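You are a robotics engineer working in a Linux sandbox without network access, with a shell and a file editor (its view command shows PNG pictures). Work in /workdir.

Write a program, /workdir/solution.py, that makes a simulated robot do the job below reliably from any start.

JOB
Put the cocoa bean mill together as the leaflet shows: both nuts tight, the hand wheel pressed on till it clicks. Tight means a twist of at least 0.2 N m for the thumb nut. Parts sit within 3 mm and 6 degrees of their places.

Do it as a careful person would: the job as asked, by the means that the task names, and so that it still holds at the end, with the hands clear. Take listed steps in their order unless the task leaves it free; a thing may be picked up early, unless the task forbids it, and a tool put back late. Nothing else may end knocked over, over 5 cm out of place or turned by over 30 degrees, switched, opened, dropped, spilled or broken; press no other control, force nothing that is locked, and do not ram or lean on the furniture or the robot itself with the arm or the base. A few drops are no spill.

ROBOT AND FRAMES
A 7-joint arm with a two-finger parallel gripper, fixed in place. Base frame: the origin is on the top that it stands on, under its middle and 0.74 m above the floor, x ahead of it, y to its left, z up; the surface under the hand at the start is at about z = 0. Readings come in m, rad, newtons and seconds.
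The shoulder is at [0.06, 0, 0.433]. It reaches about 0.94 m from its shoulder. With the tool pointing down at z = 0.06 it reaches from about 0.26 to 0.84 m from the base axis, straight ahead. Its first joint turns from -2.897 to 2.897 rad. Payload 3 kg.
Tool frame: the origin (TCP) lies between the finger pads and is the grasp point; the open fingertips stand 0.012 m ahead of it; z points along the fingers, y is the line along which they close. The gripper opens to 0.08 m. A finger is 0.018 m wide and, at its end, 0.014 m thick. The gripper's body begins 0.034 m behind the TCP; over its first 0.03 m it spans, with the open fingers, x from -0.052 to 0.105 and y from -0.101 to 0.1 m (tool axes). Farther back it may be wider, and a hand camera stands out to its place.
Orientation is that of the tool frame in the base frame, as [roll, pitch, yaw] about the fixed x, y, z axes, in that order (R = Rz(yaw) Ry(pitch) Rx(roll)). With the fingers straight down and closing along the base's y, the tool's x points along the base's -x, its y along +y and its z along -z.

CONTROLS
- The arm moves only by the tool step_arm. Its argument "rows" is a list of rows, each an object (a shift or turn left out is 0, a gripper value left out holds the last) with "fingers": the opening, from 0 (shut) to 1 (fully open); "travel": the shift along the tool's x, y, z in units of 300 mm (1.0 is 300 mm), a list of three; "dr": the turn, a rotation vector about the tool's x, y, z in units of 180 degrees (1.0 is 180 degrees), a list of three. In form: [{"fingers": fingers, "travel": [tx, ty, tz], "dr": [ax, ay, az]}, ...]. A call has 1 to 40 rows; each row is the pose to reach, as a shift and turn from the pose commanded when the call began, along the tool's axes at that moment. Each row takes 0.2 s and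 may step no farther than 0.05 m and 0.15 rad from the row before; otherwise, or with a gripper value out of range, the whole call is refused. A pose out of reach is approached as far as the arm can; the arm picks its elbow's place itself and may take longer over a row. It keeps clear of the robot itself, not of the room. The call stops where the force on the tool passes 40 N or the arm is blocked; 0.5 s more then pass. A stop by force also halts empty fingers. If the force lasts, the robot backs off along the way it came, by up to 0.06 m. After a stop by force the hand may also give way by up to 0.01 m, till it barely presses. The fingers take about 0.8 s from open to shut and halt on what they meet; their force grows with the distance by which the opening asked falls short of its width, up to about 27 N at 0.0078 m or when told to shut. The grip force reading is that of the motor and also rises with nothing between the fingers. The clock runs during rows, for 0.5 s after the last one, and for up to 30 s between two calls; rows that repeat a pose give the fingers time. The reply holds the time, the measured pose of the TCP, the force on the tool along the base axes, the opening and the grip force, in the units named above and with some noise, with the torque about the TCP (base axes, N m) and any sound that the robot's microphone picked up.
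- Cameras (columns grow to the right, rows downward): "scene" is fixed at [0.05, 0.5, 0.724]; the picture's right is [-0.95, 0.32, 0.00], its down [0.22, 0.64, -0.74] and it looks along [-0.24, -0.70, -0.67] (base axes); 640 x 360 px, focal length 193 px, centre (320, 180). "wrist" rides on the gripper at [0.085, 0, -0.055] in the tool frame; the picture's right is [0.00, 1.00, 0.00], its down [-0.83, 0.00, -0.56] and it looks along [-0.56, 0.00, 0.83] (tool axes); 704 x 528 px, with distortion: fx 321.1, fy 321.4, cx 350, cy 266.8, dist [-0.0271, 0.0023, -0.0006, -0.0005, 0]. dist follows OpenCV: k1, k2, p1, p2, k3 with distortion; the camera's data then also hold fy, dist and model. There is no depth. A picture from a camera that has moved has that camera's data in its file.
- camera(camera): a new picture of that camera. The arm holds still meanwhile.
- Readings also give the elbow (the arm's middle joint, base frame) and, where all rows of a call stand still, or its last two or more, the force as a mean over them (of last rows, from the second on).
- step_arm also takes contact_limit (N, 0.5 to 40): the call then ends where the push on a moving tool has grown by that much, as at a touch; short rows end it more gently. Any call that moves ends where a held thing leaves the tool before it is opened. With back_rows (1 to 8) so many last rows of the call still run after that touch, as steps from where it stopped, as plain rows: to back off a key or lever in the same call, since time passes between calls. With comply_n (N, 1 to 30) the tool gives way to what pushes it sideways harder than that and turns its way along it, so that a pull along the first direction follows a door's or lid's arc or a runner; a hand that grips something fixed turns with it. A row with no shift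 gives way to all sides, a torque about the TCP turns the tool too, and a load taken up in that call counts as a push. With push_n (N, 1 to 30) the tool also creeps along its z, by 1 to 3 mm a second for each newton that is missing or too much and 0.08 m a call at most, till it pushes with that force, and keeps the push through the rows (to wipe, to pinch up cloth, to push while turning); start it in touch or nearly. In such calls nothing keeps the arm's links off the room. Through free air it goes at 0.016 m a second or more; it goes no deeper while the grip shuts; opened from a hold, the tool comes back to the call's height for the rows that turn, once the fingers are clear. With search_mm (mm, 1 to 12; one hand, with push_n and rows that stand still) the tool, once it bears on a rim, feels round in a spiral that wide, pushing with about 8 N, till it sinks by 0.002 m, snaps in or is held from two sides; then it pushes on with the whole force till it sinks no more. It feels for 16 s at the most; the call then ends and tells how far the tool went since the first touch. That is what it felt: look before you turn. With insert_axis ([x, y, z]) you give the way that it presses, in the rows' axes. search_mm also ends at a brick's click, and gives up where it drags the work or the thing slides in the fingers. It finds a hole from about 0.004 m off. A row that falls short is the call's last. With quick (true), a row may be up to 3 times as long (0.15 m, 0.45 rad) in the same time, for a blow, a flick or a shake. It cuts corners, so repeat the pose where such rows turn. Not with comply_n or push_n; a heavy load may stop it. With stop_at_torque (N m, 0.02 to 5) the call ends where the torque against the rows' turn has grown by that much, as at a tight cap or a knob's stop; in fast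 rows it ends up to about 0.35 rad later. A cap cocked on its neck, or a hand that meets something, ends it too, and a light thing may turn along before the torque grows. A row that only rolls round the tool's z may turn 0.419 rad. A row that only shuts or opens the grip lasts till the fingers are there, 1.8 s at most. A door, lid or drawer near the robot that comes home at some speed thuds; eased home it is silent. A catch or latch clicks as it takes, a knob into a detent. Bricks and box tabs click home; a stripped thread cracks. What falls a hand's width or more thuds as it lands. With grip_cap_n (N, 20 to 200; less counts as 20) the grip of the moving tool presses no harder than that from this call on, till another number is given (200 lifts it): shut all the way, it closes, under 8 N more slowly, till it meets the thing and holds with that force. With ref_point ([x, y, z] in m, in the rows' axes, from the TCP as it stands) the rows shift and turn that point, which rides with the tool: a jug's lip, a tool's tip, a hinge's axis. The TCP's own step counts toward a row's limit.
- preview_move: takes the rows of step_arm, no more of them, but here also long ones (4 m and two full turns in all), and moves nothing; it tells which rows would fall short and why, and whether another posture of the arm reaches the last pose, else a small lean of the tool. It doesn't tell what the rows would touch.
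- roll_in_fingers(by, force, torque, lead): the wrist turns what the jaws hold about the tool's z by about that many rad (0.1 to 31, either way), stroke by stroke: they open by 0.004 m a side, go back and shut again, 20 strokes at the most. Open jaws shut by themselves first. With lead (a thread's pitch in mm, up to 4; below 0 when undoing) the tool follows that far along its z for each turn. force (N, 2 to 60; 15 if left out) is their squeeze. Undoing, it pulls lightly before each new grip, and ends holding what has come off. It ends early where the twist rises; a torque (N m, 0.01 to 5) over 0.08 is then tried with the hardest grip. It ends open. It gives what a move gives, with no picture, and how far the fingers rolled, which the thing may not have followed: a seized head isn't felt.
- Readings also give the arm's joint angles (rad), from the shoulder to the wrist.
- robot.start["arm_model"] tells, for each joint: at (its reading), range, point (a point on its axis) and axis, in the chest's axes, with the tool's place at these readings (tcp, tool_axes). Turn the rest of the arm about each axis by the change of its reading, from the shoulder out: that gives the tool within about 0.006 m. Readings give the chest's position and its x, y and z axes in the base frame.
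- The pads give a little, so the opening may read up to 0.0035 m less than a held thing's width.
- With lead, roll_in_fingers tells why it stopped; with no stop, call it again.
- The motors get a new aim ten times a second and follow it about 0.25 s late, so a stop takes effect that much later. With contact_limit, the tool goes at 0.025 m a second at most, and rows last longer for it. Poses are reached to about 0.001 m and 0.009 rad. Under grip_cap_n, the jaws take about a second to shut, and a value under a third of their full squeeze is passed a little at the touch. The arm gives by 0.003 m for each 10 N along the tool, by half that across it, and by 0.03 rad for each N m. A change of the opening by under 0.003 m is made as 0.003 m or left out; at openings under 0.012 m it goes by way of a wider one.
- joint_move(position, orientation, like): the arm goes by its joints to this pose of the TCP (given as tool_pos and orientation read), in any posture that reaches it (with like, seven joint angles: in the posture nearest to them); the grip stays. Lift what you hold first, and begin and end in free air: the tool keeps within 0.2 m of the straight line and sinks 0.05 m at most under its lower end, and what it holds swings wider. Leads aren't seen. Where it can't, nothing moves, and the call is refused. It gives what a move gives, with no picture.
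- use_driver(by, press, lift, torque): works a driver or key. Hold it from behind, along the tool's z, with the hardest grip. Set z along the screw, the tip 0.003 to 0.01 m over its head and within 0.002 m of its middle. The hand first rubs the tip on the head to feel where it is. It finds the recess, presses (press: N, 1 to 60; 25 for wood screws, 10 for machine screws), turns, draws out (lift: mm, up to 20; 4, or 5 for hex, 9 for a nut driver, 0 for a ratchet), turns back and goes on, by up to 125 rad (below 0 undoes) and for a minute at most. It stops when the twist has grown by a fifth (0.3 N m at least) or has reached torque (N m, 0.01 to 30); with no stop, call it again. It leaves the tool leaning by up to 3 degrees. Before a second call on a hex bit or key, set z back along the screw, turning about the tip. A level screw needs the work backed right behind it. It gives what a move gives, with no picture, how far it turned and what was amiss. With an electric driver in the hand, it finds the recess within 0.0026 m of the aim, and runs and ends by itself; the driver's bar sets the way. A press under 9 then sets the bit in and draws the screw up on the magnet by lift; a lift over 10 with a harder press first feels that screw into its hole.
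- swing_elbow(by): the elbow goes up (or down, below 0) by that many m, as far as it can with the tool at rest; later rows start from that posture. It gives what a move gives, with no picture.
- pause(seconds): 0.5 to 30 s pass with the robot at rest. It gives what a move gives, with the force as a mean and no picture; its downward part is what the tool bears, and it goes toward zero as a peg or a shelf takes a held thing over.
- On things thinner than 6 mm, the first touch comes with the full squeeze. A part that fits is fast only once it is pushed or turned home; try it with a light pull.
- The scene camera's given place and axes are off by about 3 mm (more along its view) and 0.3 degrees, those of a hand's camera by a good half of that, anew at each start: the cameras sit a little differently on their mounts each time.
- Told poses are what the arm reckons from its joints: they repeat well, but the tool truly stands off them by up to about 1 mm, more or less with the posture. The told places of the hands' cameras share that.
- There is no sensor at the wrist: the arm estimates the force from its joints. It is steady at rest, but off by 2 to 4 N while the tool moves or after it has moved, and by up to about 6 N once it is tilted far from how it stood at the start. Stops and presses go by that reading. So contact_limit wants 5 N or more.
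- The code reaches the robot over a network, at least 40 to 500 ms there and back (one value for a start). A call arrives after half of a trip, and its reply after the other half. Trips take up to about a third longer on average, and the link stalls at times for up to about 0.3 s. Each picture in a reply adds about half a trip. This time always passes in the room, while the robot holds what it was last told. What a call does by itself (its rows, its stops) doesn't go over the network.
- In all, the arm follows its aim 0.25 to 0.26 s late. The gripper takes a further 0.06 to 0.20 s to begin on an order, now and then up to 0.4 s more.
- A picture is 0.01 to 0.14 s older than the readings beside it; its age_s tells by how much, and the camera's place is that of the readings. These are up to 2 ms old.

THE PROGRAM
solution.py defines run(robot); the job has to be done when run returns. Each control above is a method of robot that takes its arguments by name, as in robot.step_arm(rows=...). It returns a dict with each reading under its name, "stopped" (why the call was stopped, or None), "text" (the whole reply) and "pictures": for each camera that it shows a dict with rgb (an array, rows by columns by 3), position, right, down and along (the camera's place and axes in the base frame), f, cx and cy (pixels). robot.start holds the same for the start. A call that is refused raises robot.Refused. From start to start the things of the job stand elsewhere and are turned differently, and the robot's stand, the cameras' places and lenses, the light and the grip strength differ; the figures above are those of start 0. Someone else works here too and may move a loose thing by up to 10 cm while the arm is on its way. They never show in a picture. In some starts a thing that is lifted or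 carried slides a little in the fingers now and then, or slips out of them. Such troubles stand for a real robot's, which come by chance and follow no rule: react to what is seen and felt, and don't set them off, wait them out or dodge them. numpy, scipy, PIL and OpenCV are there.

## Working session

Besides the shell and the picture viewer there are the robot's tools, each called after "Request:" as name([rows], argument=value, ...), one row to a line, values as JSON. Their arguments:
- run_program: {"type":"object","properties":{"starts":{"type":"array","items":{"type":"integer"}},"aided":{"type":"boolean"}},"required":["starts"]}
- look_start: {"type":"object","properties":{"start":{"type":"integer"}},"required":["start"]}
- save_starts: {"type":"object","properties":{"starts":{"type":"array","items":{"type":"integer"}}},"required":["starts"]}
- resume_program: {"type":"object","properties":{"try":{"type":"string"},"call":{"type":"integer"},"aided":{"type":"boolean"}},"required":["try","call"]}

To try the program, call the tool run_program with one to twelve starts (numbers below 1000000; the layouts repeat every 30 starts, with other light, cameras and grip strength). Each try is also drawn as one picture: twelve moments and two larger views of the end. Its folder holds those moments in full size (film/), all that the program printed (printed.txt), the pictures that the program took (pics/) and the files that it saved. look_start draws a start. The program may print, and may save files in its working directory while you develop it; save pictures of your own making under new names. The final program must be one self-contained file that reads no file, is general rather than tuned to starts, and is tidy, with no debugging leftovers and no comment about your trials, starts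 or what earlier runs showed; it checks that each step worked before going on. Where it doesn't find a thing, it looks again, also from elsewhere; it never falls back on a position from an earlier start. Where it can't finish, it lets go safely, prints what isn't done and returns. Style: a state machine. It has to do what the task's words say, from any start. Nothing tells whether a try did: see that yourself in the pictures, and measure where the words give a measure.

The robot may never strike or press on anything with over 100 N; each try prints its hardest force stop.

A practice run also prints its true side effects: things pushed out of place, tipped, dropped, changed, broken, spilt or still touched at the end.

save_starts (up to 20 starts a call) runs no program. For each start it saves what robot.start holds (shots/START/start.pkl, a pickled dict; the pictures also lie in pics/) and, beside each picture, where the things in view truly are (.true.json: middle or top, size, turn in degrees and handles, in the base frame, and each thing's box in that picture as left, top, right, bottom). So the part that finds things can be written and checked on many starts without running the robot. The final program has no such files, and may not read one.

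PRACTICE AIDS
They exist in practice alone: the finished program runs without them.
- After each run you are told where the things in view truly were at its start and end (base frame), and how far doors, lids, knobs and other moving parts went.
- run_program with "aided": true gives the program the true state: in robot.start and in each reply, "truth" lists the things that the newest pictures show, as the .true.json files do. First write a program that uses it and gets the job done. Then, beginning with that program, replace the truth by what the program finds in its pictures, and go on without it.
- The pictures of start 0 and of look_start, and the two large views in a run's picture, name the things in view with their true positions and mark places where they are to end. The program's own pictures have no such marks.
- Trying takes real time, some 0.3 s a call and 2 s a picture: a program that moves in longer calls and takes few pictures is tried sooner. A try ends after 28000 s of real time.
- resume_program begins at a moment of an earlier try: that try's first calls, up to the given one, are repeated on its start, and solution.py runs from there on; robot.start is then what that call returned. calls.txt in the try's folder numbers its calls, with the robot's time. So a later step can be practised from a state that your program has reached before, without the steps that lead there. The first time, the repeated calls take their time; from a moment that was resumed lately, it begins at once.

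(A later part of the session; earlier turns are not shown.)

```bash
cd /workdir && cat src/f_kin.py src/g_body.py src/h_arm.py
```

```text
# --------------------------------------------------------------------------
# The arm's kinematics (all functions take many postures at once)
# --------------------------------------------------------------------------

class Kinematics:
    """The arm's chain, worked back to the posture in which all joints read zero."""

    JOINT_MARGIN = 0.05
    LEAST_ELBOW = 0.53
    MOST_ELBOW = 2.98

    def __init__(self, start):
        model = start['arm_model']
        points = np.array(model['point']) + start['chest position']
        axes = unit(model['axis'])
        tool = transform(np.add(model['tcp'], start['chest position']), np.array(model['tool_axes']).T)
        for i in reversed(range(7)):
            undo = shift(*points[i]) @ turn(axes[i], -model['at'][i]) @ shift(*-points[i])
            tool = undo @ tool
            points[i + 1:], axes[i + 1:] = apply(undo, points[i + 1:]), axes[i + 1:] @ undo[:3, :3].T
        u, _, vt = np.linalg.svd(tool[:3, :3])
        self.tool = transform(tool[:3, 3], u @ vt)
        self.points, self.axes, self.shoulder = points, axes, points[0]
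        self.skew = np.array([np.cross(np.eye(3), a) for a in axes])
        self.low, self.high = np.array(model['range']).T + np.array([[1], [-1]]) * self.JOINT_MARGIN
        self.low[3], self.high[3] = self.LEAST_ELBOW, self.MOST_ELBOW

    def links(self, q):
        """How each of the seven links has moved from the zero posture: (n, 7, 4, 4)."""
        q = np.atleast_2d(q)[:, :, None, None]
        rot = np.eye(3) + np.sin(q) * self.skew + (1 - np.cos(q)) * (self.skew @ self.skew)
        moves = np.zeros(rot.shape[:2] + (4, 4))
        moves[..., :3, :3], moves[..., 3, 3] = rot, 1
        moves[..., :3, 3] = self.points - np.einsum('njab,jb->nja', rot, self.points)
        for i in range(1, 7):
            moves[:, i] = moves[:, i - 1] @ moves[:, i]
        return moves

    def forward(self, q):
        return self.links(q)[:, 6] @ self.tool

    def awkwardness(self, q):
        """Least with the elbow up, the forearm unrolled and all joints far from their ends."""
        room = np.minimum(q - self.low, self.high - q)
        return 0.6 * q[..., 2] ** 2 + 0.08 * q[..., 4] ** 2 + np.sum(np.maximum(0, 1 - room / 0.35) ** 2, -1)

    def solve(self, goals, seeds, rounds=40, relax=True):
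        """Damped least squares from the seeds; gives the postures and which of them reach their goals."""
        q = np.array(seeds, float)
        for n in range(rounds + 1):
            links = self.links(q)
            tool = links[:, 6] @ self.tool
            off = Rotation.from_matrix(goals[:, :3, :3] @ tool[:, :3, :3].transpose(0, 2, 1)).as_rotvec()
            error = np.c_[goals[:, :3, 3] - tool[:, :3, 3], 0.25 * off]
            if n == rounds:
                return q, np.linalg.norm(error, axis=1) < 0.3 * MM
            axes = np.einsum('njab,jb->nja', links[..., :3, :3], self.axes)
            points = np.einsum('njab,jb->nja', links[..., :3, :3], self.points) + links[..., :3, 3]
            jac = np.concatenate([np.cross(axes, tool[:, None, :3, 3] - points), 0.25 * axes], 2)
            wish = np.zeros_like(q)
            if relax and n < rounds - 8:
                wish = np.maximum(0, 1 - (q - self.low) / 0.35) - np.maximum(0, 1 - (self.high - q) / 0.35)
                wish = 0.15 * wish - q * (0, 0, 0.15, 0, 0.02, 0, 0)
            for _ in range(2):
                rest = error - np.einsum('njk,nj->nk', jac, wish)
                gram = jac.transpose(0, 2, 1) @ jac + np.eye(6) * (1e-5 + 0.02 * np.sum(error ** 2, 1))[:, None, None]
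                step = wish + (jac @ np.linalg.solve(gram, rest[..., None]))[..., 0]
                pinned = ((q <= self.low) & (step < 0)) | ((q >= self.high) & (step > 0))
                if not pinned.any():
                    break
                jac, wish = jac * ~pinned[..., None], wish * ~pinned
            step /= np.maximum(1, np.abs(step).max(1, keepdims=True) / 0.4)
            q = np.clip(q + step, self.low, self.high)

    def postures(self, goals):
        """Several postures for each goal: (n, k, 7), and which of them reach it."""
        goals = np.asarray(goals)
        wrist = goals[:, :3, 3] - 0.2 * goals[:, :3, 2] - self.shoulder
        seeds = np.tile([0, 0.3, 0, 2.0, 0, 0.8, 0], (len(goals), 6, 1))
        seeds[..., 0] = np.arctan2(wrist[:, 1], wrist[:, 0])[:, None]
        far = np.clip((np.linalg.norm(wrist, axis=1) - 0.55) / 0.2, 0, 1)[:, None]
        seeds[..., 1], seeds[..., 3] = 0.3 + 1.1 * far, 2.0 - 1.1 * far
        seeds[..., 4] = 0, 0, 1.3, 1.3, -1.3, -1.3
        seeds[..., 6] = -2.4, 0.8, -2.9, 0.0, -1.6, 1.3
        q, reached = self.solve(np.repeat(goals, 6, 0), seeds.reshape(-1, 7))
        reached &= np.abs(q[:, 2]) < 1.3
        return q.reshape(-1, 6, 7), reached.reshape(-1, 6)


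# --------------------------------------------------------------------------
# The robot's own body, in mm
# --------------------------------------------------------------------------

WIDEST = 0.08
RELEASE_SLACK = 0.0025

# The gripper without its fingers, in the tool's axes, with 3 mm to spare.
HAND = Boxes.around([box(-24, 24, -105, 105, -55, -31.5), box(-34, 34, -106, 106, -108, -55),
                     box(-56, -29, -20, 20, -80, -38), box(63, 110, -19, 19, -83, -42),
                     box(25, 75, -11, 11, -99, -59), box(-25, 25, -97, 103, -159, -105)])

# Balls round the arm's links at the zero posture: link, x, y, z, radius.
ARM_BALLS = np.array([
    (2, 60, 0, 620, 70), (2, 70, 0, 700, 75), (3, 142, 45, 749, 75), (3, 142, -45, 749, 75), (3, 70, 0, 830, 75),
    (4, 60, 0, 900, 65), (4, 60, 45, 975, 55), (4, 60, 75, 1055, 50), (4, 60, 72, 1133, 68),
    (5, 60, 0, 1133, 62), (5, 16, 0, 1128, 62), (5, -28, 0, 1115, 60), (5, -28, 0, 1165, 54),
    (6, -28, 0, 1205, 54)], float)

# The stand's plate, foot and pole, and the arm's column, in the base frame.
STAND = Shape({BLACK: [box(-202, 148, -131, 216, 67, 101.5), box(-115, 115, -80, 80, 0, 66),
                       box(-80, 80, -115, 115, 0, 66), box(-205, -135, 135, 205, 100, 1400),
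                       box(-95, 135, -95, 95, 100, 330)]})


def fingers(opening):
    inner = opening / MM / 2
    return mirrored([box(-9, 9, inner, inner + 14.5, -7, 12), box(-10.5, 10.5, inner + 3, inner + 26.5, -34, -7)], 1)


def gripper(opening, load=None):
    """The boxes of the hand, its fingers and what they hold."""
    return Boxes.joined([HAND, Boxes.around(fingers(opening))] + ([] if load is None else [load]))


def finger_outlines(opening):
    """The convex pieces of both fingers as they look in a picture."""
    def level(z, inner, outer, half):
        return box(-half, half, opening / MM / 2 + inner, opening / MM / 2 + outer, z, z)
    pieces = [np.vstack([level(12.5, -0.3, 12.5, 9.3), level(-6.5, -0.3, 15, 9.3)]),
              np.vstack([level(-5, 4, 15.5, 9.5), level(-24, 10, 27, 11), level(-36, 10, 27, 11)]),
              np.vstack([level(-24, 8, 27, 11), level(-45, -2, 27, 11)])]
    return [piece * MM for piece in mirrored(pieces, 1)]


# --------------------------------------------------------------------------
# Driving the arm
# --------------------------------------------------------------------------

class Arm:
    """The robot's controls in terms of poses, with its latest readings."""

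    ROW_TIME, MOST_ROWS = 0.2, 40

    def __init__(self, robot):
        self.robot = robot
        self.kinematics = Kinematics(robot.start)
        self.mount = np.zeros(6)
        self.note(robot.start)
        self.camera = inverse(self.pose) @ View(robot.start['pictures']['wrist']).told

    def note(self, reply):
        """Takes in a reply; tells whether the call ran to its end."""
        self.pose = transform(reply['tool_pos'], Rotation.from_euler('xyz', reply['orientation']).as_matrix())
        self.q = np.array(reply['joint angles'])
        self.width, self.force = reply['grip_width'], np.array(reply['wrist_force'])
        self.text = reply.get('text', '')
        return reply.get('stopped') is None

    def send(self, steps, opening=None, **options):
        """Runs steps, given as transforms from the pose at the call's start."""
        rows = [{'travel': (step[:3, 3] / 0.3).tolist(), 'dr': (rotvec_of(step) / np.pi).tolist()} for step in steps]
        if opening is not None:
            for row in rows:
                row['fingers'] = float(np.clip(opening / WIDEST, 0, 1))
        return self.note(self.robot.step_arm(rows=rows, **options))

    def glide(self, *goals, speed=0.15, **options):
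        """Moves the tool along straight lines through the goals; tells whether nothing stopped it."""
        path = [self.pose]
        for goal in goals:
            distance, angle = gap(path[-1], goal)
            count = int(max(distance / (speed * self.ROW_TIME), angle / 0.12)) + 1
            path += [blend(path[-1], goal, (i + 1) / count) for i in range(count)]
        for first in range(0, len(path) - 1, self.MOST_ROWS):
            steps = inverse(path[first]) @ np.array(path[first + 1:first + 1 + self.MOST_ROWS])
            if not self.send(steps, **options):
                return False
        return True

    def swing(self, q):
        """Goes to a posture by the joints; tells whether it got there."""
        goal = self.kinematics.forward(q)[0]
        angles = Rotation.from_matrix(goal[:3, :3]).as_euler('xyz')
        try:
            reply = self.robot.joint_move(position=goal[:3, 3].tolist(), orientation=angles.tolist(), like=q.tolist())
        except self.robot.Refused:
            return False
        return self.note(reply) and gap(self.pose, goal)[0] < 0.01

    def grip(self, opening, **options):
        self.send([np.eye(4)] * 2, opening, **options)

    def rest(self, seconds=0.5):
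        self.note(self.robot.pause(seconds=seconds))

    def view_of(self, reply):
        """The reply's picture from the hand, with the fingers masked out."""
        view = View(reply['pictures']['wrist'], self.mount)
        self.pose = view.told @ inverse(self.camera)
        view.hide([apply(self.pose, piece) for piece in finger_outlines(self.width)])
        return view

    def look(self):
        return self.view_of(self.robot.camera(camera='wrist'))


# --------------------------------------------------------------------------
# Planning postures and ways that keep clear of things
# --------------------------------------------------------------------------

# Nothing that stands on the table, the leaflet aside, is as high as this.
SAFE_LEVEL = 0.125


class Reach:
    """The tool's way to a working pose: straight from `above` to `ready`, and straight on to `work`."""

    def __init__(self, index, work, ready, above, q, cost):
        self.index, self.work, self.ready, self.above, self.q, self.cost = index, work, ready, above, q, cost

    def move(self, change):
        self.work, self.ready, self.above = change @ self.work, change @ self.ready, change @ self.above


class Load:
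    """A part's boxes, its pose for each working pose, what it has to keep clear of, and by how much."""

    def __init__(self, boxes, poses, obstacles, least):
        self.boxes, self.poses, self.obstacles, self.least = boxes, poses, obstacles, least


class Planner:
    """Plans for the arm with a given gripper body among given obstacles."""

    WAY_GAP = 0.02

    def __init__(self, arm, body, obstacles):
        self.arm, self.kinematics, self.body, self.obstacles = arm, arm.kinematics, body, obstacles

    def hand_clearance(self, poses):
        return self.obstacles.clearance(self.body, poses)

    def arm_clearance(self, q):
        links = self.kinematics.links(q)[:, ARM_BALLS[:, 0].astype(int)]
        balls = np.einsum('nkab,kb->nka', links[..., :3, :3], ARM_BALLS[:, 1:4] * MM) + links[..., :3, 3]
        gaps = self.obstacles.distances(balls.reshape(-1, 3)).min(1).reshape(len(links), -1) - ARM_BALLS[:, 4] * MM
        return np.minimum(gaps.min(1), Boxes.FAR)

    def clearance(self, q):
        return np.minimum(self.arm_clearance(q), self.hand_clearance(self.kinematics.forward(q)))

    def postures(self, goals, near):
        """The best posture for each goal, and its cost: infinite where no posture keeps the links clear."""
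        q, reached = self.kinematics.postures(goals)
        room = np.full(reached.shape, -1.0)
        if reached.any():
            room[reached] = self.arm_clearance(q[reached])
        cost = self.kinematics.awkwardness(q) + 0.03 * np.sum((q - np.reshape(near, (-1, 1, 7))) ** 2, 2)
        cost = np.where(room > 0, cost + 40 * np.maximum(0, 0.02 - room), np.inf)
        best = np.arange(len(q)), cost.argmin(1)
        return q[best], cost[best]

    def follow(self, q, goals):
        """Carries postures on to nearby goals; tells which get there with the links clear."""
        moved, reached = self.kinematics.solve(np.asarray(goals), q, rounds=14, relax=False)
        return moved, reached & (np.abs(moved - q).max(1) < 1.0) & (self.arm_clearance(moved) > 0)

    def is_open(self, a, b):
        """Whether the joints can go straight from a to b, with room to spare except near the ends."""
        q = np.linspace(a, b, int(np.abs(b - a).max() / 0.03) + 3)
        places = self.kinematics.forward(q)[:, :3, 3]
        room = self.clearance(q)
        start, end = (room[i] - MM + 0.15 * np.linalg.norm(places - places[i], axis=1) for i in (0, -1))
        return bool(np.all(room >= np.minimum(self.WAY_GAP, np.minimum(start, end))))

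    def raised(self, q, height):
        """A posture like q with the tool higher, drawn in toward the shoulder where it has to be."""
        pose = self.kinematics.forward(q)[0]
        inward = unit((self.kinematics.shoulder - pose[:3, 3]) * (1, 1, 0))
        goals = [shift(*(height * (Z_AXIS + share * inward))) @ pose for share in (0, 0.5, -0.5, 1, -1)]
        moved, good = self.follow(np.tile(q, (len(goals), 1)), goals)
        return moved[good.argmax()] if good.any() and height > 0 else q

    def ways(self, goal):
        """Open ways to a posture as lists of postures, the lowest first."""
        start = self.arm.q
        heights = (0, 0.04, 0.09, 0.16, 0.26)
        ups = [q for q in (self.raised(start, h) for h in heights) if self.is_open(start, q)]
        downs = [q for q in (self.raised(goal, h) for h in heights) if self.is_open(q, goal)]
        pairs = sorted(itertools.product(range(len(ups)), range(len(downs))), key=lambda p: (max(p), sum(p)))
        for i, j in pairs:
            if self.is_open(ups[i], downs[j]):
                yield [ups[i], downs[j], goal]
        for i, j in pairs:
            via = (ups[i] + downs[j]) / 2
            via[1:6] = -0.1, 0, 2.1, 0, 1.0
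            if self.is_open(ups[i], via) and self.is_open(via, downs[j]):
                yield [ups[i], via, downs[j], goal]

    def legs(self, a, b):
        """Cuts a move into legs over which the tool strays little from a straight line."""
        places = self.kinematics.forward(np.linspace(a, b, 9))[:, :3, 3]
        stray = np.linalg.norm(places - np.linspace(places[0], places[-1], 9), axis=1).max()
        if stray < 0.14 and places[:, 2].min() > min(places[0, 2], places[-1, 2]) - 0.03:
            return [b] if np.abs(b - a).max() > 0.003 else []
        return self.legs(a, (a + b) / 2) + self.legs((a + b) / 2, b)

    def travel(self, goal):
        """Takes the arm to a posture; tells whether it got there."""
        for attempt in range(3):
            way = next(itertools.islice(self.ways(goal), attempt, None), None)
            if way is None:
                return False
            legs = [q for a, b in zip([self.arm.q] + way, way) for q in self.legs(a, b)]
            if all(self.arm.swing(q) for q in legs):
                return True
        return False

    def visit(self, goals, costs):
        """Goes to the best of several poses; gives its index, or None."""
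        goals = np.asarray(goals)
        costs = np.where(self.hand_clearance(goals) > 0.008, costs, np.inf)
        order = [i for i in np.argsort(costs) if np.isfinite(costs[i])]
        for first in range(0, len(order), 40):
            batch = order[first:first + 40]
            q, cost = self.postures(goals[batch], self.arm.q)
            for i in np.argsort(cost + costs[batch])[:3]:
                if np.isfinite(cost[i]) and self.travel(q[i]):
                    return batch[i]
        return None

    def reach(self, works, costs, lead, load, least):
        """The best Reach to any of the working poses, with `ready` at the shift `lead` from it, or None."""
        room = self.hand_clearance(works)
        order = np.argsort(np.where(room > least, costs + tightness(room), np.inf))[:np.sum(room > least)]
        for first in range(0, len(order), 60):
            batch = order[first:first + 60]
            q, cost = self.postures(works[batch], self.arm.q)
            q, good = self.follow(q, shift(*lead) @ works[batch])
            good &= np.isfinite(cost)
            for slant in (0, 0.8, -0.6) if good.any() else ():
                reach = self.retreat(works, batch[good], q[good], (cost + costs[batch])[good], lead, slant, load, least)
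                if reach is not None:
                    return reach
        return None

    def retreat(self, works, chosen, q, costs, lead, slant, load, least):
        """The best Reach to the chosen poses whose upper part slants away from the shoulder as given, or None."""
        works, parts = works[chosen], load.poses[chosen]
        height = np.maximum(0, SAFE_LEVEL - lead[2] - np.minimum(self.body.lowest(works), load.boxes.lowest(parts)))
        outward = unit((works[:, :3, 3] - self.kinematics.shoulder) * (1, 1, 0))
        moves = np.zeros((len(works), 10, 4, 4))
        moves[..., :3, 3] = (np.minimum(np.arange(10) / 3, 1)[:, None] * lead + np.maximum(np.arange(-3, 7) / 6, 0)[:, None]
                             * (height[:, None] * (Z_AXIS + slant * outward))[:, None])
        path = works[:, None] + moves
        room = self.hand_clearance(path.reshape(-1, 4, 4)).reshape(-1, 10).min(1)
        load_room = load.obstacles.clearance(load.boxes, (parts[:, None] + moves).reshape(-1, 4, 4)).reshape(-1, 10).min(1)
        q, good = self.follow(q, path[:, -1])
        good &= (room > least) & (load_room > load.least[chosen])
        costs = np.where(good, costs + 0.3 * self.kinematics.awkwardness(q) + tightness(room), np.inf)
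        i = costs.argmin()
        return Reach(chosen[i], works[i], path[i, 3], path[i, -1], q[i], costs[i]) if good[i] else None


def tightness(room):
    return 200 * np.maximum(0, 0.008 - room)
```

```bash
cd /workdir && cat src/i_kinds.py src/j_room.py src/k_plan.py
```

```text
# --------------------------------------------------------------------------
# The kinds of parts, how each is held, and the leaflet's steps
# --------------------------------------------------------------------------

class Grasp:
    """`pose` is the tool's in the part's axes, and `held` the part's in the tool's axes once the fingers have shut."""

    def __init__(self, pose, held, width, opening, cost):
        self.pose, self.held, self.width, self.opening, self.cost = pose, held, width, opening, cost


def pinches(points, closing, width, leans, cost=0.0, skews=(0,), back=0.0, lean_cost=0.02):
    """Grasps either side of points (mm), closing along a level line and leaning about it (degrees).

    A lean above 0 raises the camera. `back` draws the tool back from the point along its own axis. Fingers that
    shut at a skew to the part turn it into line.
    """
    def pose(point, skew, lean):
        return (shift(*np.multiply(point, MM)) @ turn(Z_AXIS, np.radians(closing + skew + 90)) @ turn(X_AXIS, np.pi)
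                @ turn(Y_AXIS, np.radians(lean)) @ shift(z=-back * MM))

    def across(skew):
        return width / np.cos(np.radians(skew)) + 18 * np.tan(np.radians(abs(skew)))

    return [Grasp(pose(point, skew, lean), inverse(pose(point, 0, lean)), width * MM, (across(skew) + 2 * slack) * MM,
                  cost + extra + lean_cost * abs(lean) + 0.03 * abs(skew))
            for point, skew, lean in itertools.product(points, skews, leans) for slack, extra in ((6, 0.0), (3, 0.6))]


def about(axis, count):
    return [turn(axis, 2 * np.pi * i / count) for i in range(count)]


class Kind:
    """`twins` are the turns that leave a part as it looks, and `axis` is the one about which it is round.

    The `fitting` grasps serve for putting it on the mill, the `other` grasps only for moving it on the table.
    """

    def __init__(self, name, shape, twins, fitting=(), other=(), axis=None):
        self.name, self.shape, self.twins, self.axis = name, shape, np.array(twins), axis
        self.fitting, self.grasps = sorted(fitting, key=lambda grasp: grasp.cost), list(fitting) + list(other)

    def stencil(self):
        return Stencil(self.shape, shift(z=-self.shape.low[2]))

    @property
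    def turns(self):
        """The least turn about the vertical after which it looks the same."""
        upright = sum(twin[2, 2] > 0.999 for twin in self.twins)
        return 0.0 if upright > 4 else 2 * np.pi / upright

    def nearest_twin(self, goal, pose):
        """The pose nearest to `pose` in which the part looks as it does at `goal`."""
        twins = goal @ self.twins
        best = twins[np.argmax(np.einsum('nab,ab->n', twins[:, :3, :3], pose[:3, :3]))]
        if self.axis is not None:
            best = best @ turn(self.axis, rotvec_of(inverse(best) @ pose) @ self.axis)
        return best


def oblong_pinches(height):
    """The ways to take a bearing block or a clamp bar that lies badly."""
    skews = (0, -15, 15, -30, 30)
    return (pinches([(0, 0, height)], 0, 16, ANY_LEAN, 0.0, skews) + pinches([(0, 0, 17.5)], 90, 66, ANY_LEAN)
            + pinches([(0, y, height) for y in (-25, 25)], 0, 16, ANY_LEAN, 0.8, skews))


SLIGHT = (-10, 10, -20, 20, 30)
ANY_LEAN = (-27, -22, -15, -8, 0, 10, 20, 28, 34, 40, 45)
HALF_TURN = about(Z_AXIS, 2)
ROLLS = about(X_AXIS, 72)

BLOCKS = Kind('bearing block', BLOCK, HALF_TURN, pinches([(0, 0, 18)], 0, 16, (0,) + SLIGHT), oblong_pinches(19))
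BARS = Kind('clamp bar', BAR, HALF_TURN,
            pinches([(0, 0, 16)], 0, 16, (0,)) + pinches([(0, 0, 17.3)], 0, 16, SLIGHT, 0.3), oblong_pinches(17.5))
NUTS = Kind('thumb nut', NUT, about(Z_AXIS, 36), pinches([(0, 0, 16.5)], 0, 26.6, (0,)),
            pinches([(0, 0, 17.5)], 0, 26.6, ANY_LEAN) + pinches([(0, 0, 10)], 0, 26.6, ANY_LEAN, 0.5, back=11), Z_AXIS)
DRIVE = Kind('drive roller', DRIVE_ROLLER, ROLLS,
             [g for closing in (0, 180) for g in pinches([(0, 0, 0)], closing, 49.6, (0,), back=21.5)], axis=X_AXIS)
IDLE = Kind('idle roller', IDLE_ROLLER, [a @ b for a in ROLLS for b in HALF_TURN],
            pinches([(0, 0, 0)], 0, 49.6, (0,), back=21.5), axis=X_AXIS)
WHEELS = Kind('hand wheel', WHEEL, about(Z_AXIS, 24),
              pinches([(0, 0, 22.5)], 0, 57.4, (0, -15, -25, 15, 30, 45), lean_cost=0.0),
              pinches([(0, 0, 22)], 0, 57.4, ANY_LEAN + (52,), 0.5, back=9), Z_AXIS)
HOPPERS = Kind('bean hopper', HOPPER, HALF_TURN, pinches([(0, 0, 105)], 90, 11.6, (0, -30, -45, 45) + SLIGHT),
               pinches([(0, 0, 105)], 90, 11.6, (55, 65, 75), 0.0, (0, -15, 15, -30, 30))
               + pinches([(x, 0, 104) for x in (-20, 20)], 90, 11.6, (-45, 0, 30, 45, 55, 65), 0.8, (0, -15, 15, -30, 30))
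               + pinches([(0, y, 98) for y in (-30, 0, 30)], 0, 67, (-45, -20, 0, 20, 45, 55, 65), 1.0))
PANS = Kind('nib pan', PAN, [np.eye(4)], pinches([(0, -62.5, 19.5)], 180, 17.2, (0, -12, -24), lean_cost=0.0),
            [g for closing in (0, 180) for g in
             pinches([(0, -60, 19.5)], closing, 17.2, ANY_LEAN)
             + pinches([(x, y, 28) for x in (-40, 40) for y in (-25, 0, 25)], closing, 2.4, ANY_LEAN, 0.5)
             + pinches([(0, 46.6, 28), (-25, -46.6, 28), (25, -46.6, 28)], closing + 90, 2.4, ANY_LEAN, 0.5)])
RESTS = Kind('roller rest', REST, HALF_TURN)
MILLS = Kind('frame', FRAME, HALF_TURN)


class Step:
    """A part and its seat in the mill's axes (mm).

    The part goes in against `way`. It first meets the mill `entry` out from its seat, and the fingers bring it
    up to `short` from there; `securing` names the state that does the rest.
    """

    def __init__(self, name, kind, seat, way, entry, short=0, securing='release', rot=None):
        self.name, self.kind, self.way, self.securing = name, kind, way, securing
        self.seat, self.entry, self.short = transform(np.multiply(seat, MM), rot), entry * MM, short * MM
        self.tries = 0


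def leaflet_steps():
    def on_studs(name, kind, level, **options):
        return [Step('%s %s' % (side, name), kind, (x, 0, level), Z_AXIS, STUD_TOP - level, **options)
                for side, x in (('left', -STUD_X), ('right', STUD_X))]

    return (on_studs('bearing block', BLOCKS, WALL_TOP)
            + [Step('drive roller', DRIVE, (0, -ROLLER_Y, ROLLER_Z), Z_AXIS, 12),
               Step('idle roller', IDLE, (0, ROLLER_Y, ROLLER_Z), Z_AXIS, 12)]
            + on_studs('clamp bar', BARS, WALL_TOP + 18)
            + on_studs('thumb nut', NUTS, WALL_TOP + 30, securing='tighten')
            + [Step('hand wheel', WHEELS, (64, -ROLLER_Y, ROLLER_Z), X_AXIS, 17, securing='press',
                    rot=rotation(Y_AXIS * np.pi / 2)),
               Step('bean hopper', HOPPERS, (0, 0, 44), Z_AXIS, 43),
               Step('nib pan', PANS, (0, 1, 5.6), -Y_AXIS, 106, short=41, securing='push_home')])


# --------------------------------------------------------------------------
# What is known of the table
# --------------------------------------------------------------------------

def slab(top):
    return Boxes.around([box(-3000, 3000, -3000, 3000, -300, top / MM)])


# The hand keeps off the table's far corner and the walls round it (the mill's axes).
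OUT_OF_BOUNDS = Boxes.around([box(470, 725, 240, 440, 0, 120), box(-2000, 2000, 440, 900, 0, 2000),
                              box(725, 1200, -2000, 2000, 0, 2000)])
LEAFLET_BOXES = Boxes.joined([
    Boxes.around([box(-213, 213, 0, 80, 0, 300)]).moved(shift(y=-0.0985) @ turn(X_AXIS, -0.47)),
    Boxes.around([box(-213, 213, 15, 100, 0, 268), box(-213, 213, -30, 15, 0, 120)])])

# The room that the hand needs to bring the wheel and the pan to the mill.
LANES = Boxes.around([box(60, 240, -70, 40, 0, 100), box(-40, 40, -200, -50, 0, 100)])

# The slots of the roller rest, in its axes.
REST_SLOTS = [turn(Z_AXIS, yaw) @ shift(0, y, 0.027) for yaw in (0, np.pi) for y in (-0.033, 0.033)]


class Thing:
    def __init__(self, kind, pose):
        self.kind, self.pose = kind, pose


class Room:
    """The mill's frame, the leaflet, the parts that are on the mill and the things that lie loose."""

    def __init__(self):
        self.mill = self.leaflet = None
        self.fitted, self.loose = [], []
        self.bare = np.zeros((0, 3))

    def of_kind(self, kind):
        return [thing for thing in self.loose if thing.kind is kind]

    def mill_solids(self, without=None):
        return [(FRAME, self.mill)] + [(t.kind.shape, t.pose) for t in self.fitted if t is not without]

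    def solids(self, without=None):
        """All that can hide things in a picture, as (shape, pose)."""
        return (self.mill_solids(without) + [(t.kind.shape, t.pose) for t in self.loose if t is not without]
                + [(STAND, np.eye(4)), (LEAFLET, self.leaflet)])

    def obstacles(self, without=(), level=0.0, mill=True):
        """What the arm has to keep clear of, with all below a level. An unseen leaflet could be anywhere."""
        if self.leaflet is None:
            return Boxes.joined([STAND.boxes, slab(LEAFLET.high[2])])
        things = [thing for thing in self.loose + self.fitted * mill if thing not in without]
        return Boxes.joined([STAND.boxes, OUT_OF_BOUNDS.moved(self.mill), LEAFLET_BOXES.moved(self.leaflet), slab(level)]
                            + [FRAME.boxes.moved(self.mill)] * mill + [t.kind.shape.boxes.moved(t.pose) for t in things])


class Finder:
    """Finds things in a set of pictures."""

    LEAFLET_FOOT = shift(y=0.0965)

    def __init__(self, views):
        self.views, self.charts = views, [Chart(view) for view in views]

    def find(self, kind, known, count=1, least=0.72):
        """Up to `count` poses of a kind of thing, apart from what is known, the best first."""
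        matches = [match for chart in self.charts for match in chart.without(known).search(kind.stencil, kind.turns)]
        poses = []
        for score, pose in sorted(matches, key=lambda match: -match[0]):
            fresh = all(gap(pose, other)[0] > 0.018 for other in poses)
            if score > least and fresh and len(poses) < count:
                fit = fit_shape(kind.shape, pose, self.views, reaches=(3, 2, 2), others=known)
                if fit.score > 0.3:
                    poses.append(fit.pose)
        return poses

    def bare_table(self, mill):
        """Points round the mill at which the pictures show nothing but wood."""
        points = apply(mill, list(itertools.product(np.arange(-0.5, 0.51, 0.02), np.arange(-0.3, 0.15, 0.02), [0])))
        wood = [cv2.blur(chart.layers[..., WOOD], (41, 41)).take(chart.cells(np.zeros((1, 3)), points)[0] // 8)
                for chart in self.charts]
        return points[np.max(wood, 0) > 0.88]

    def leaflet(self, mill):
        """The leaflet, which faces one of the mill's long sides, or None."""
        stencil = Stencil(LEAFLET, self.LEAFLET_FOOT, keep=lambda points: points[:, 1] < 0.03)
        grid = itertools.product((0, np.pi), np.arange(-0.2, 0.2, 0.02), np.arange(0.13, 0.31, 0.012),
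                                 np.arange(-0.3, 0.3, 0.05))
        poses = [mill @ turn(Z_AXIS, side) @ flat_pose(x, y, yaw) for side, x, y, yaw in grid]
        places = np.array([place_of(pose) for pose in poses])
        known = [(FRAME, mill), (STAND, np.eye(4))]
        score, pose = max((chart.without(known).polish(stencil, places, 0.02) for chart in self.charts),
                          key=lambda match: match[0])
        return pose if score > 0.7 else None

    def roller_on_rest(self, kind, rest, known):
        """A roller in one of the rest's slots, or None. Its brass tip tells the drive roller."""
        slots = [rest @ slot for slot in REST_SLOTS]
        slots = [slot for slot in slots if all(gap(slot, pose)[0] > 0.02 for _, pose in known)]
        tip = np.c_[np.linspace(0.064, 0.074, 6), np.zeros(6), np.full(6, 0.002)]
        brass = [max(chart.layers.take(chart.cells(np.array([place_of(slot)]), tip + (0, 0, slot[2, 3])) + BRASS).mean()
                     for chart in self.charts) for slot in slots]
        if kind is DRIVE:
            slots = [slots[np.argmax(brass)]] if max(brass) > 0.2 else []
        fits = [fit_shape(kind.shape, slot, self.views, (0.002, 0.001, 0, 0, 0, 0.01), (3, 2, 2),
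                          [(REST, rest)] + known, axes=slot) for slot in slots]
        best = max(fits, key=lambda fit: fit.score, default=None)
        return best.pose if best is not None and best.score > 0.35 else None


def opens_to_front(mill, views):
    """Whether the frame's closed side is at the back, judged where only that wall can make the picture green."""
    votes = 0.0
    wall = np.stack(np.meshgrid(np.linspace(-0.036, 0.036, 9), [0.051], np.linspace(0.009, 0.037, 12)), -1)
    wall = wall.reshape(-1, 3)
    for view in views:
        green = np.ascontiguousarray(colour_shares(view)[..., GREEN])
        for sign, pose in ((1, mill), (-1, mill @ turn(Z_AXIS, np.pi))):
            back = inverse(pose @ turn(Z_AXIS, np.pi))
            points, eye = apply(pose, wall), apply(back, view.eye)
            clear = np.isinf(FRAME.cast(eye, apply(back, points) - eye)[0]) & view.shows(view.project(points))
            if clear.any():
                votes += sign * np.sum(view.sample(view.project(points[clear]), green) - 0.5)
    return votes > 0


# --------------------------------------------------------------------------
# Choosing how to take a part and where to bring it
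# --------------------------------------------------------------------------

def leaning(poses):
    """How far tools lean from pointing straight down, in rad."""
    return np.arccos(np.clip(-poses[..., 2, 2], -1, 1))


class Choice:
    """A thing to take, with the grasp and the Reach for it. It goes to the mill, or to a better place on the table."""

    def __init__(self, thing, grasp, reach, to_mill=False):
        self.thing, self.grasp, self.reach, self.to_mill = thing, grasp, reach, to_mill


class Chooser:
    """Weighs the grasps of a part by how well the arm gets to them, on the table and at the mill."""

    HOVER = 0.03
    NO_TABLE = -1.0

    def __init__(self, arm, room):
        self.arm, self.room = arm, room

    def on_table(self, thing, grasps, pose=None, without=()):
        """The best Choice among grasps of a thing, where it lies or at another pose, or None."""
        kind, without = thing.kind, [thing, *without]
        twins = (thing.pose if pose is None else pose) @ kind.twins
        obstacles, around = self.room.obstacles(without), self.room.obstacles(without, self.NO_TABLE)
        least = np.minimum(around.clearance(kind.shape.boxes, twins) - MM, 2 * MM)
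        best = None
        for opening in sorted({grasp.opening for grasp in grasps}):
            group = [grasp for grasp in grasps if grasp.opening == opening]
            works = twins @ np.array([grasp.pose for grasp in group])[:, None]
            costs = np.array([grasp.cost for grasp in group])[:, None] + 1.2 * leaning(works)
            i, j = np.nonzero((leaning(works) < 1.35) & (costs < (np.inf if best is None else best.reach.cost)))
            if len(i):
                load = Load(kind.shape.boxes, works[i, j] @ np.array([grasp.held for grasp in group])[i], around, least[j])
                planner = Planner(self.arm, gripper(opening), obstacles)
                reach = planner.reach(works[i, j], costs[i, j], self.HOVER * Z_AXIS, load, 1.5 * MM)
                if reach is not None and (best is None or reach.cost < best.reach.cost):
                    best = Choice(thing, group[i[reach.index]], reach)
        return best

    def at_mill(self, step, thing, held, width, without=()):
        """The best Reach for fitting a part that sits at `held` in the tool's axes, or None."""
        room, without = self.room, [thing, *without]
        way = room.mill[:3, :3] @ step.way
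        parts = shift(*(step.short * way)) @ room.mill @ step.seat @ step.kind.twins
        parts = parts[leaning(parts @ inverse(held)) < 1.65]
        works = parts @ inverse(held)
        load = Load(step.kind.shape.boxes, parts, room.obstacles(without, self.NO_TABLE, False), np.full(len(parts), MM))
        planner = Planner(self.arm, gripper(width + 2 * RELEASE_SLACK), room.obstacles(without))
        return planner.reach(works, 0.6 * leaning(works), (step.entry - step.short + 0.012) * way, load, 0.3 * MM)

    def seat_is_free(self, step, thing, without=()):
        return any(self.at_mill(step, thing, g.held, g.width, without) is not None for g in step.kind.fitting)

    def direct(self, step):
        """The best Choice for taking a step's part straight to its seat, or None."""
        best, best_cost = None, np.inf
        for grasp, thing in itertools.product(step.kind.fitting, self.room.of_kind(step.kind)):
            choice = self.on_table(thing, [grasp]) if grasp.cost + 0.5 < best_cost else None
            if choice is not None and choice.reach.cost < best_cost:
                fitting = self.at_mill(step, thing, grasp.held, grasp.width)
                if fitting is not None and choice.reach.cost + fitting.cost < best_cost:
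                    best, best_cost = Choice(thing, grasp, choice.reach, True), choice.reach.cost + fitting.cost
        return best

    def detour(self, step):
        """The best Choice for taking a step's part to a better place, or None."""
        choices = [self.on_table(thing, step.kind.grasps) for thing in self.room.of_kind(step.kind)
                   if self.seat_is_free(step, thing)]
        return min(filter(None, choices), key=lambda choice: choice.reach.cost, default=None)

    def clearing(self, step):
        """A Choice for taking away a part that keeps the hand from a step's part or from its seat, or None."""
        for thing in self.room.of_kind(step.kind):
            def is_free(without):
                return self.seat_is_free(step, thing, without) and self.on_table(thing, step.kind.grasps, None, without)

            blocked = [t for t in self.room.loose if t is not thing and t.kind not in (RESTS, DRIVE, IDLE)]
            blocked.sort(key=lambda t: -t.kind.shape.high[2])
            if is_free(blocked):
                for other in reversed(list(blocked)):
                    if is_free([t for t in blocked if t is not other]):
                        blocked.remove(other)
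                for other in blocked:
                    choice = self.on_table(other, other.kind.grasps)
                    if choice is not None:
                        return choice
        return None

    def free_spots(self, thing, count=4):
        """Places on bare table, at an easy reach and well away from all else."""
        spots = self.room.bare
        around = self.room.obstacles([thing], self.NO_TABLE)
        room = Boxes.joined([around, LANES.moved(self.room.mill)]).distances(spots + 0.06 * Z_AXIS).min(1)
        cost = (25 * np.maximum(0, 0.14 - room) + 30 * (np.linalg.norm(spots, axis=1) - 0.52) ** 2
                + np.linalg.norm(spots - thing.pose[:3, 3], axis=1))
        cost[around.distances(spots).min(1) < thing.kind.stencil.radius + 0.015] = np.inf
        for _ in range(count):
            if np.isfinite(cost).any():
                spot = spots[cost.argmin()]
                cost[np.linalg.norm(spots - spot, axis=1) < 0.07] = np.inf
                yield spot

    def parking(self, thing, held, width):
        """The best Reach for setting down a held part where a fitting grasp gets at it, or None."""
        grasp = Grasp(inverse(held), held, width, width + 0.008, 0.0)
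        for spot in self.free_spots(thing):
            options = []
            for yaw in np.arange(0, max(thing.kind.turns, 0.1), np.pi / 6):
                pose = flat_pose(spot[0], spot[1], yaw) @ thing.kind.stencil.lie
                down, again = self.on_table(thing, [grasp], pose), self.on_table(thing, thing.kind.fitting[:1], pose)
                if down is not None and again is not None:
                    options.append((down.reach.cost + again.reach.cost, down.reach))
            if options:
                return min(options, key=lambda option: option[0])[1]
        return None
```

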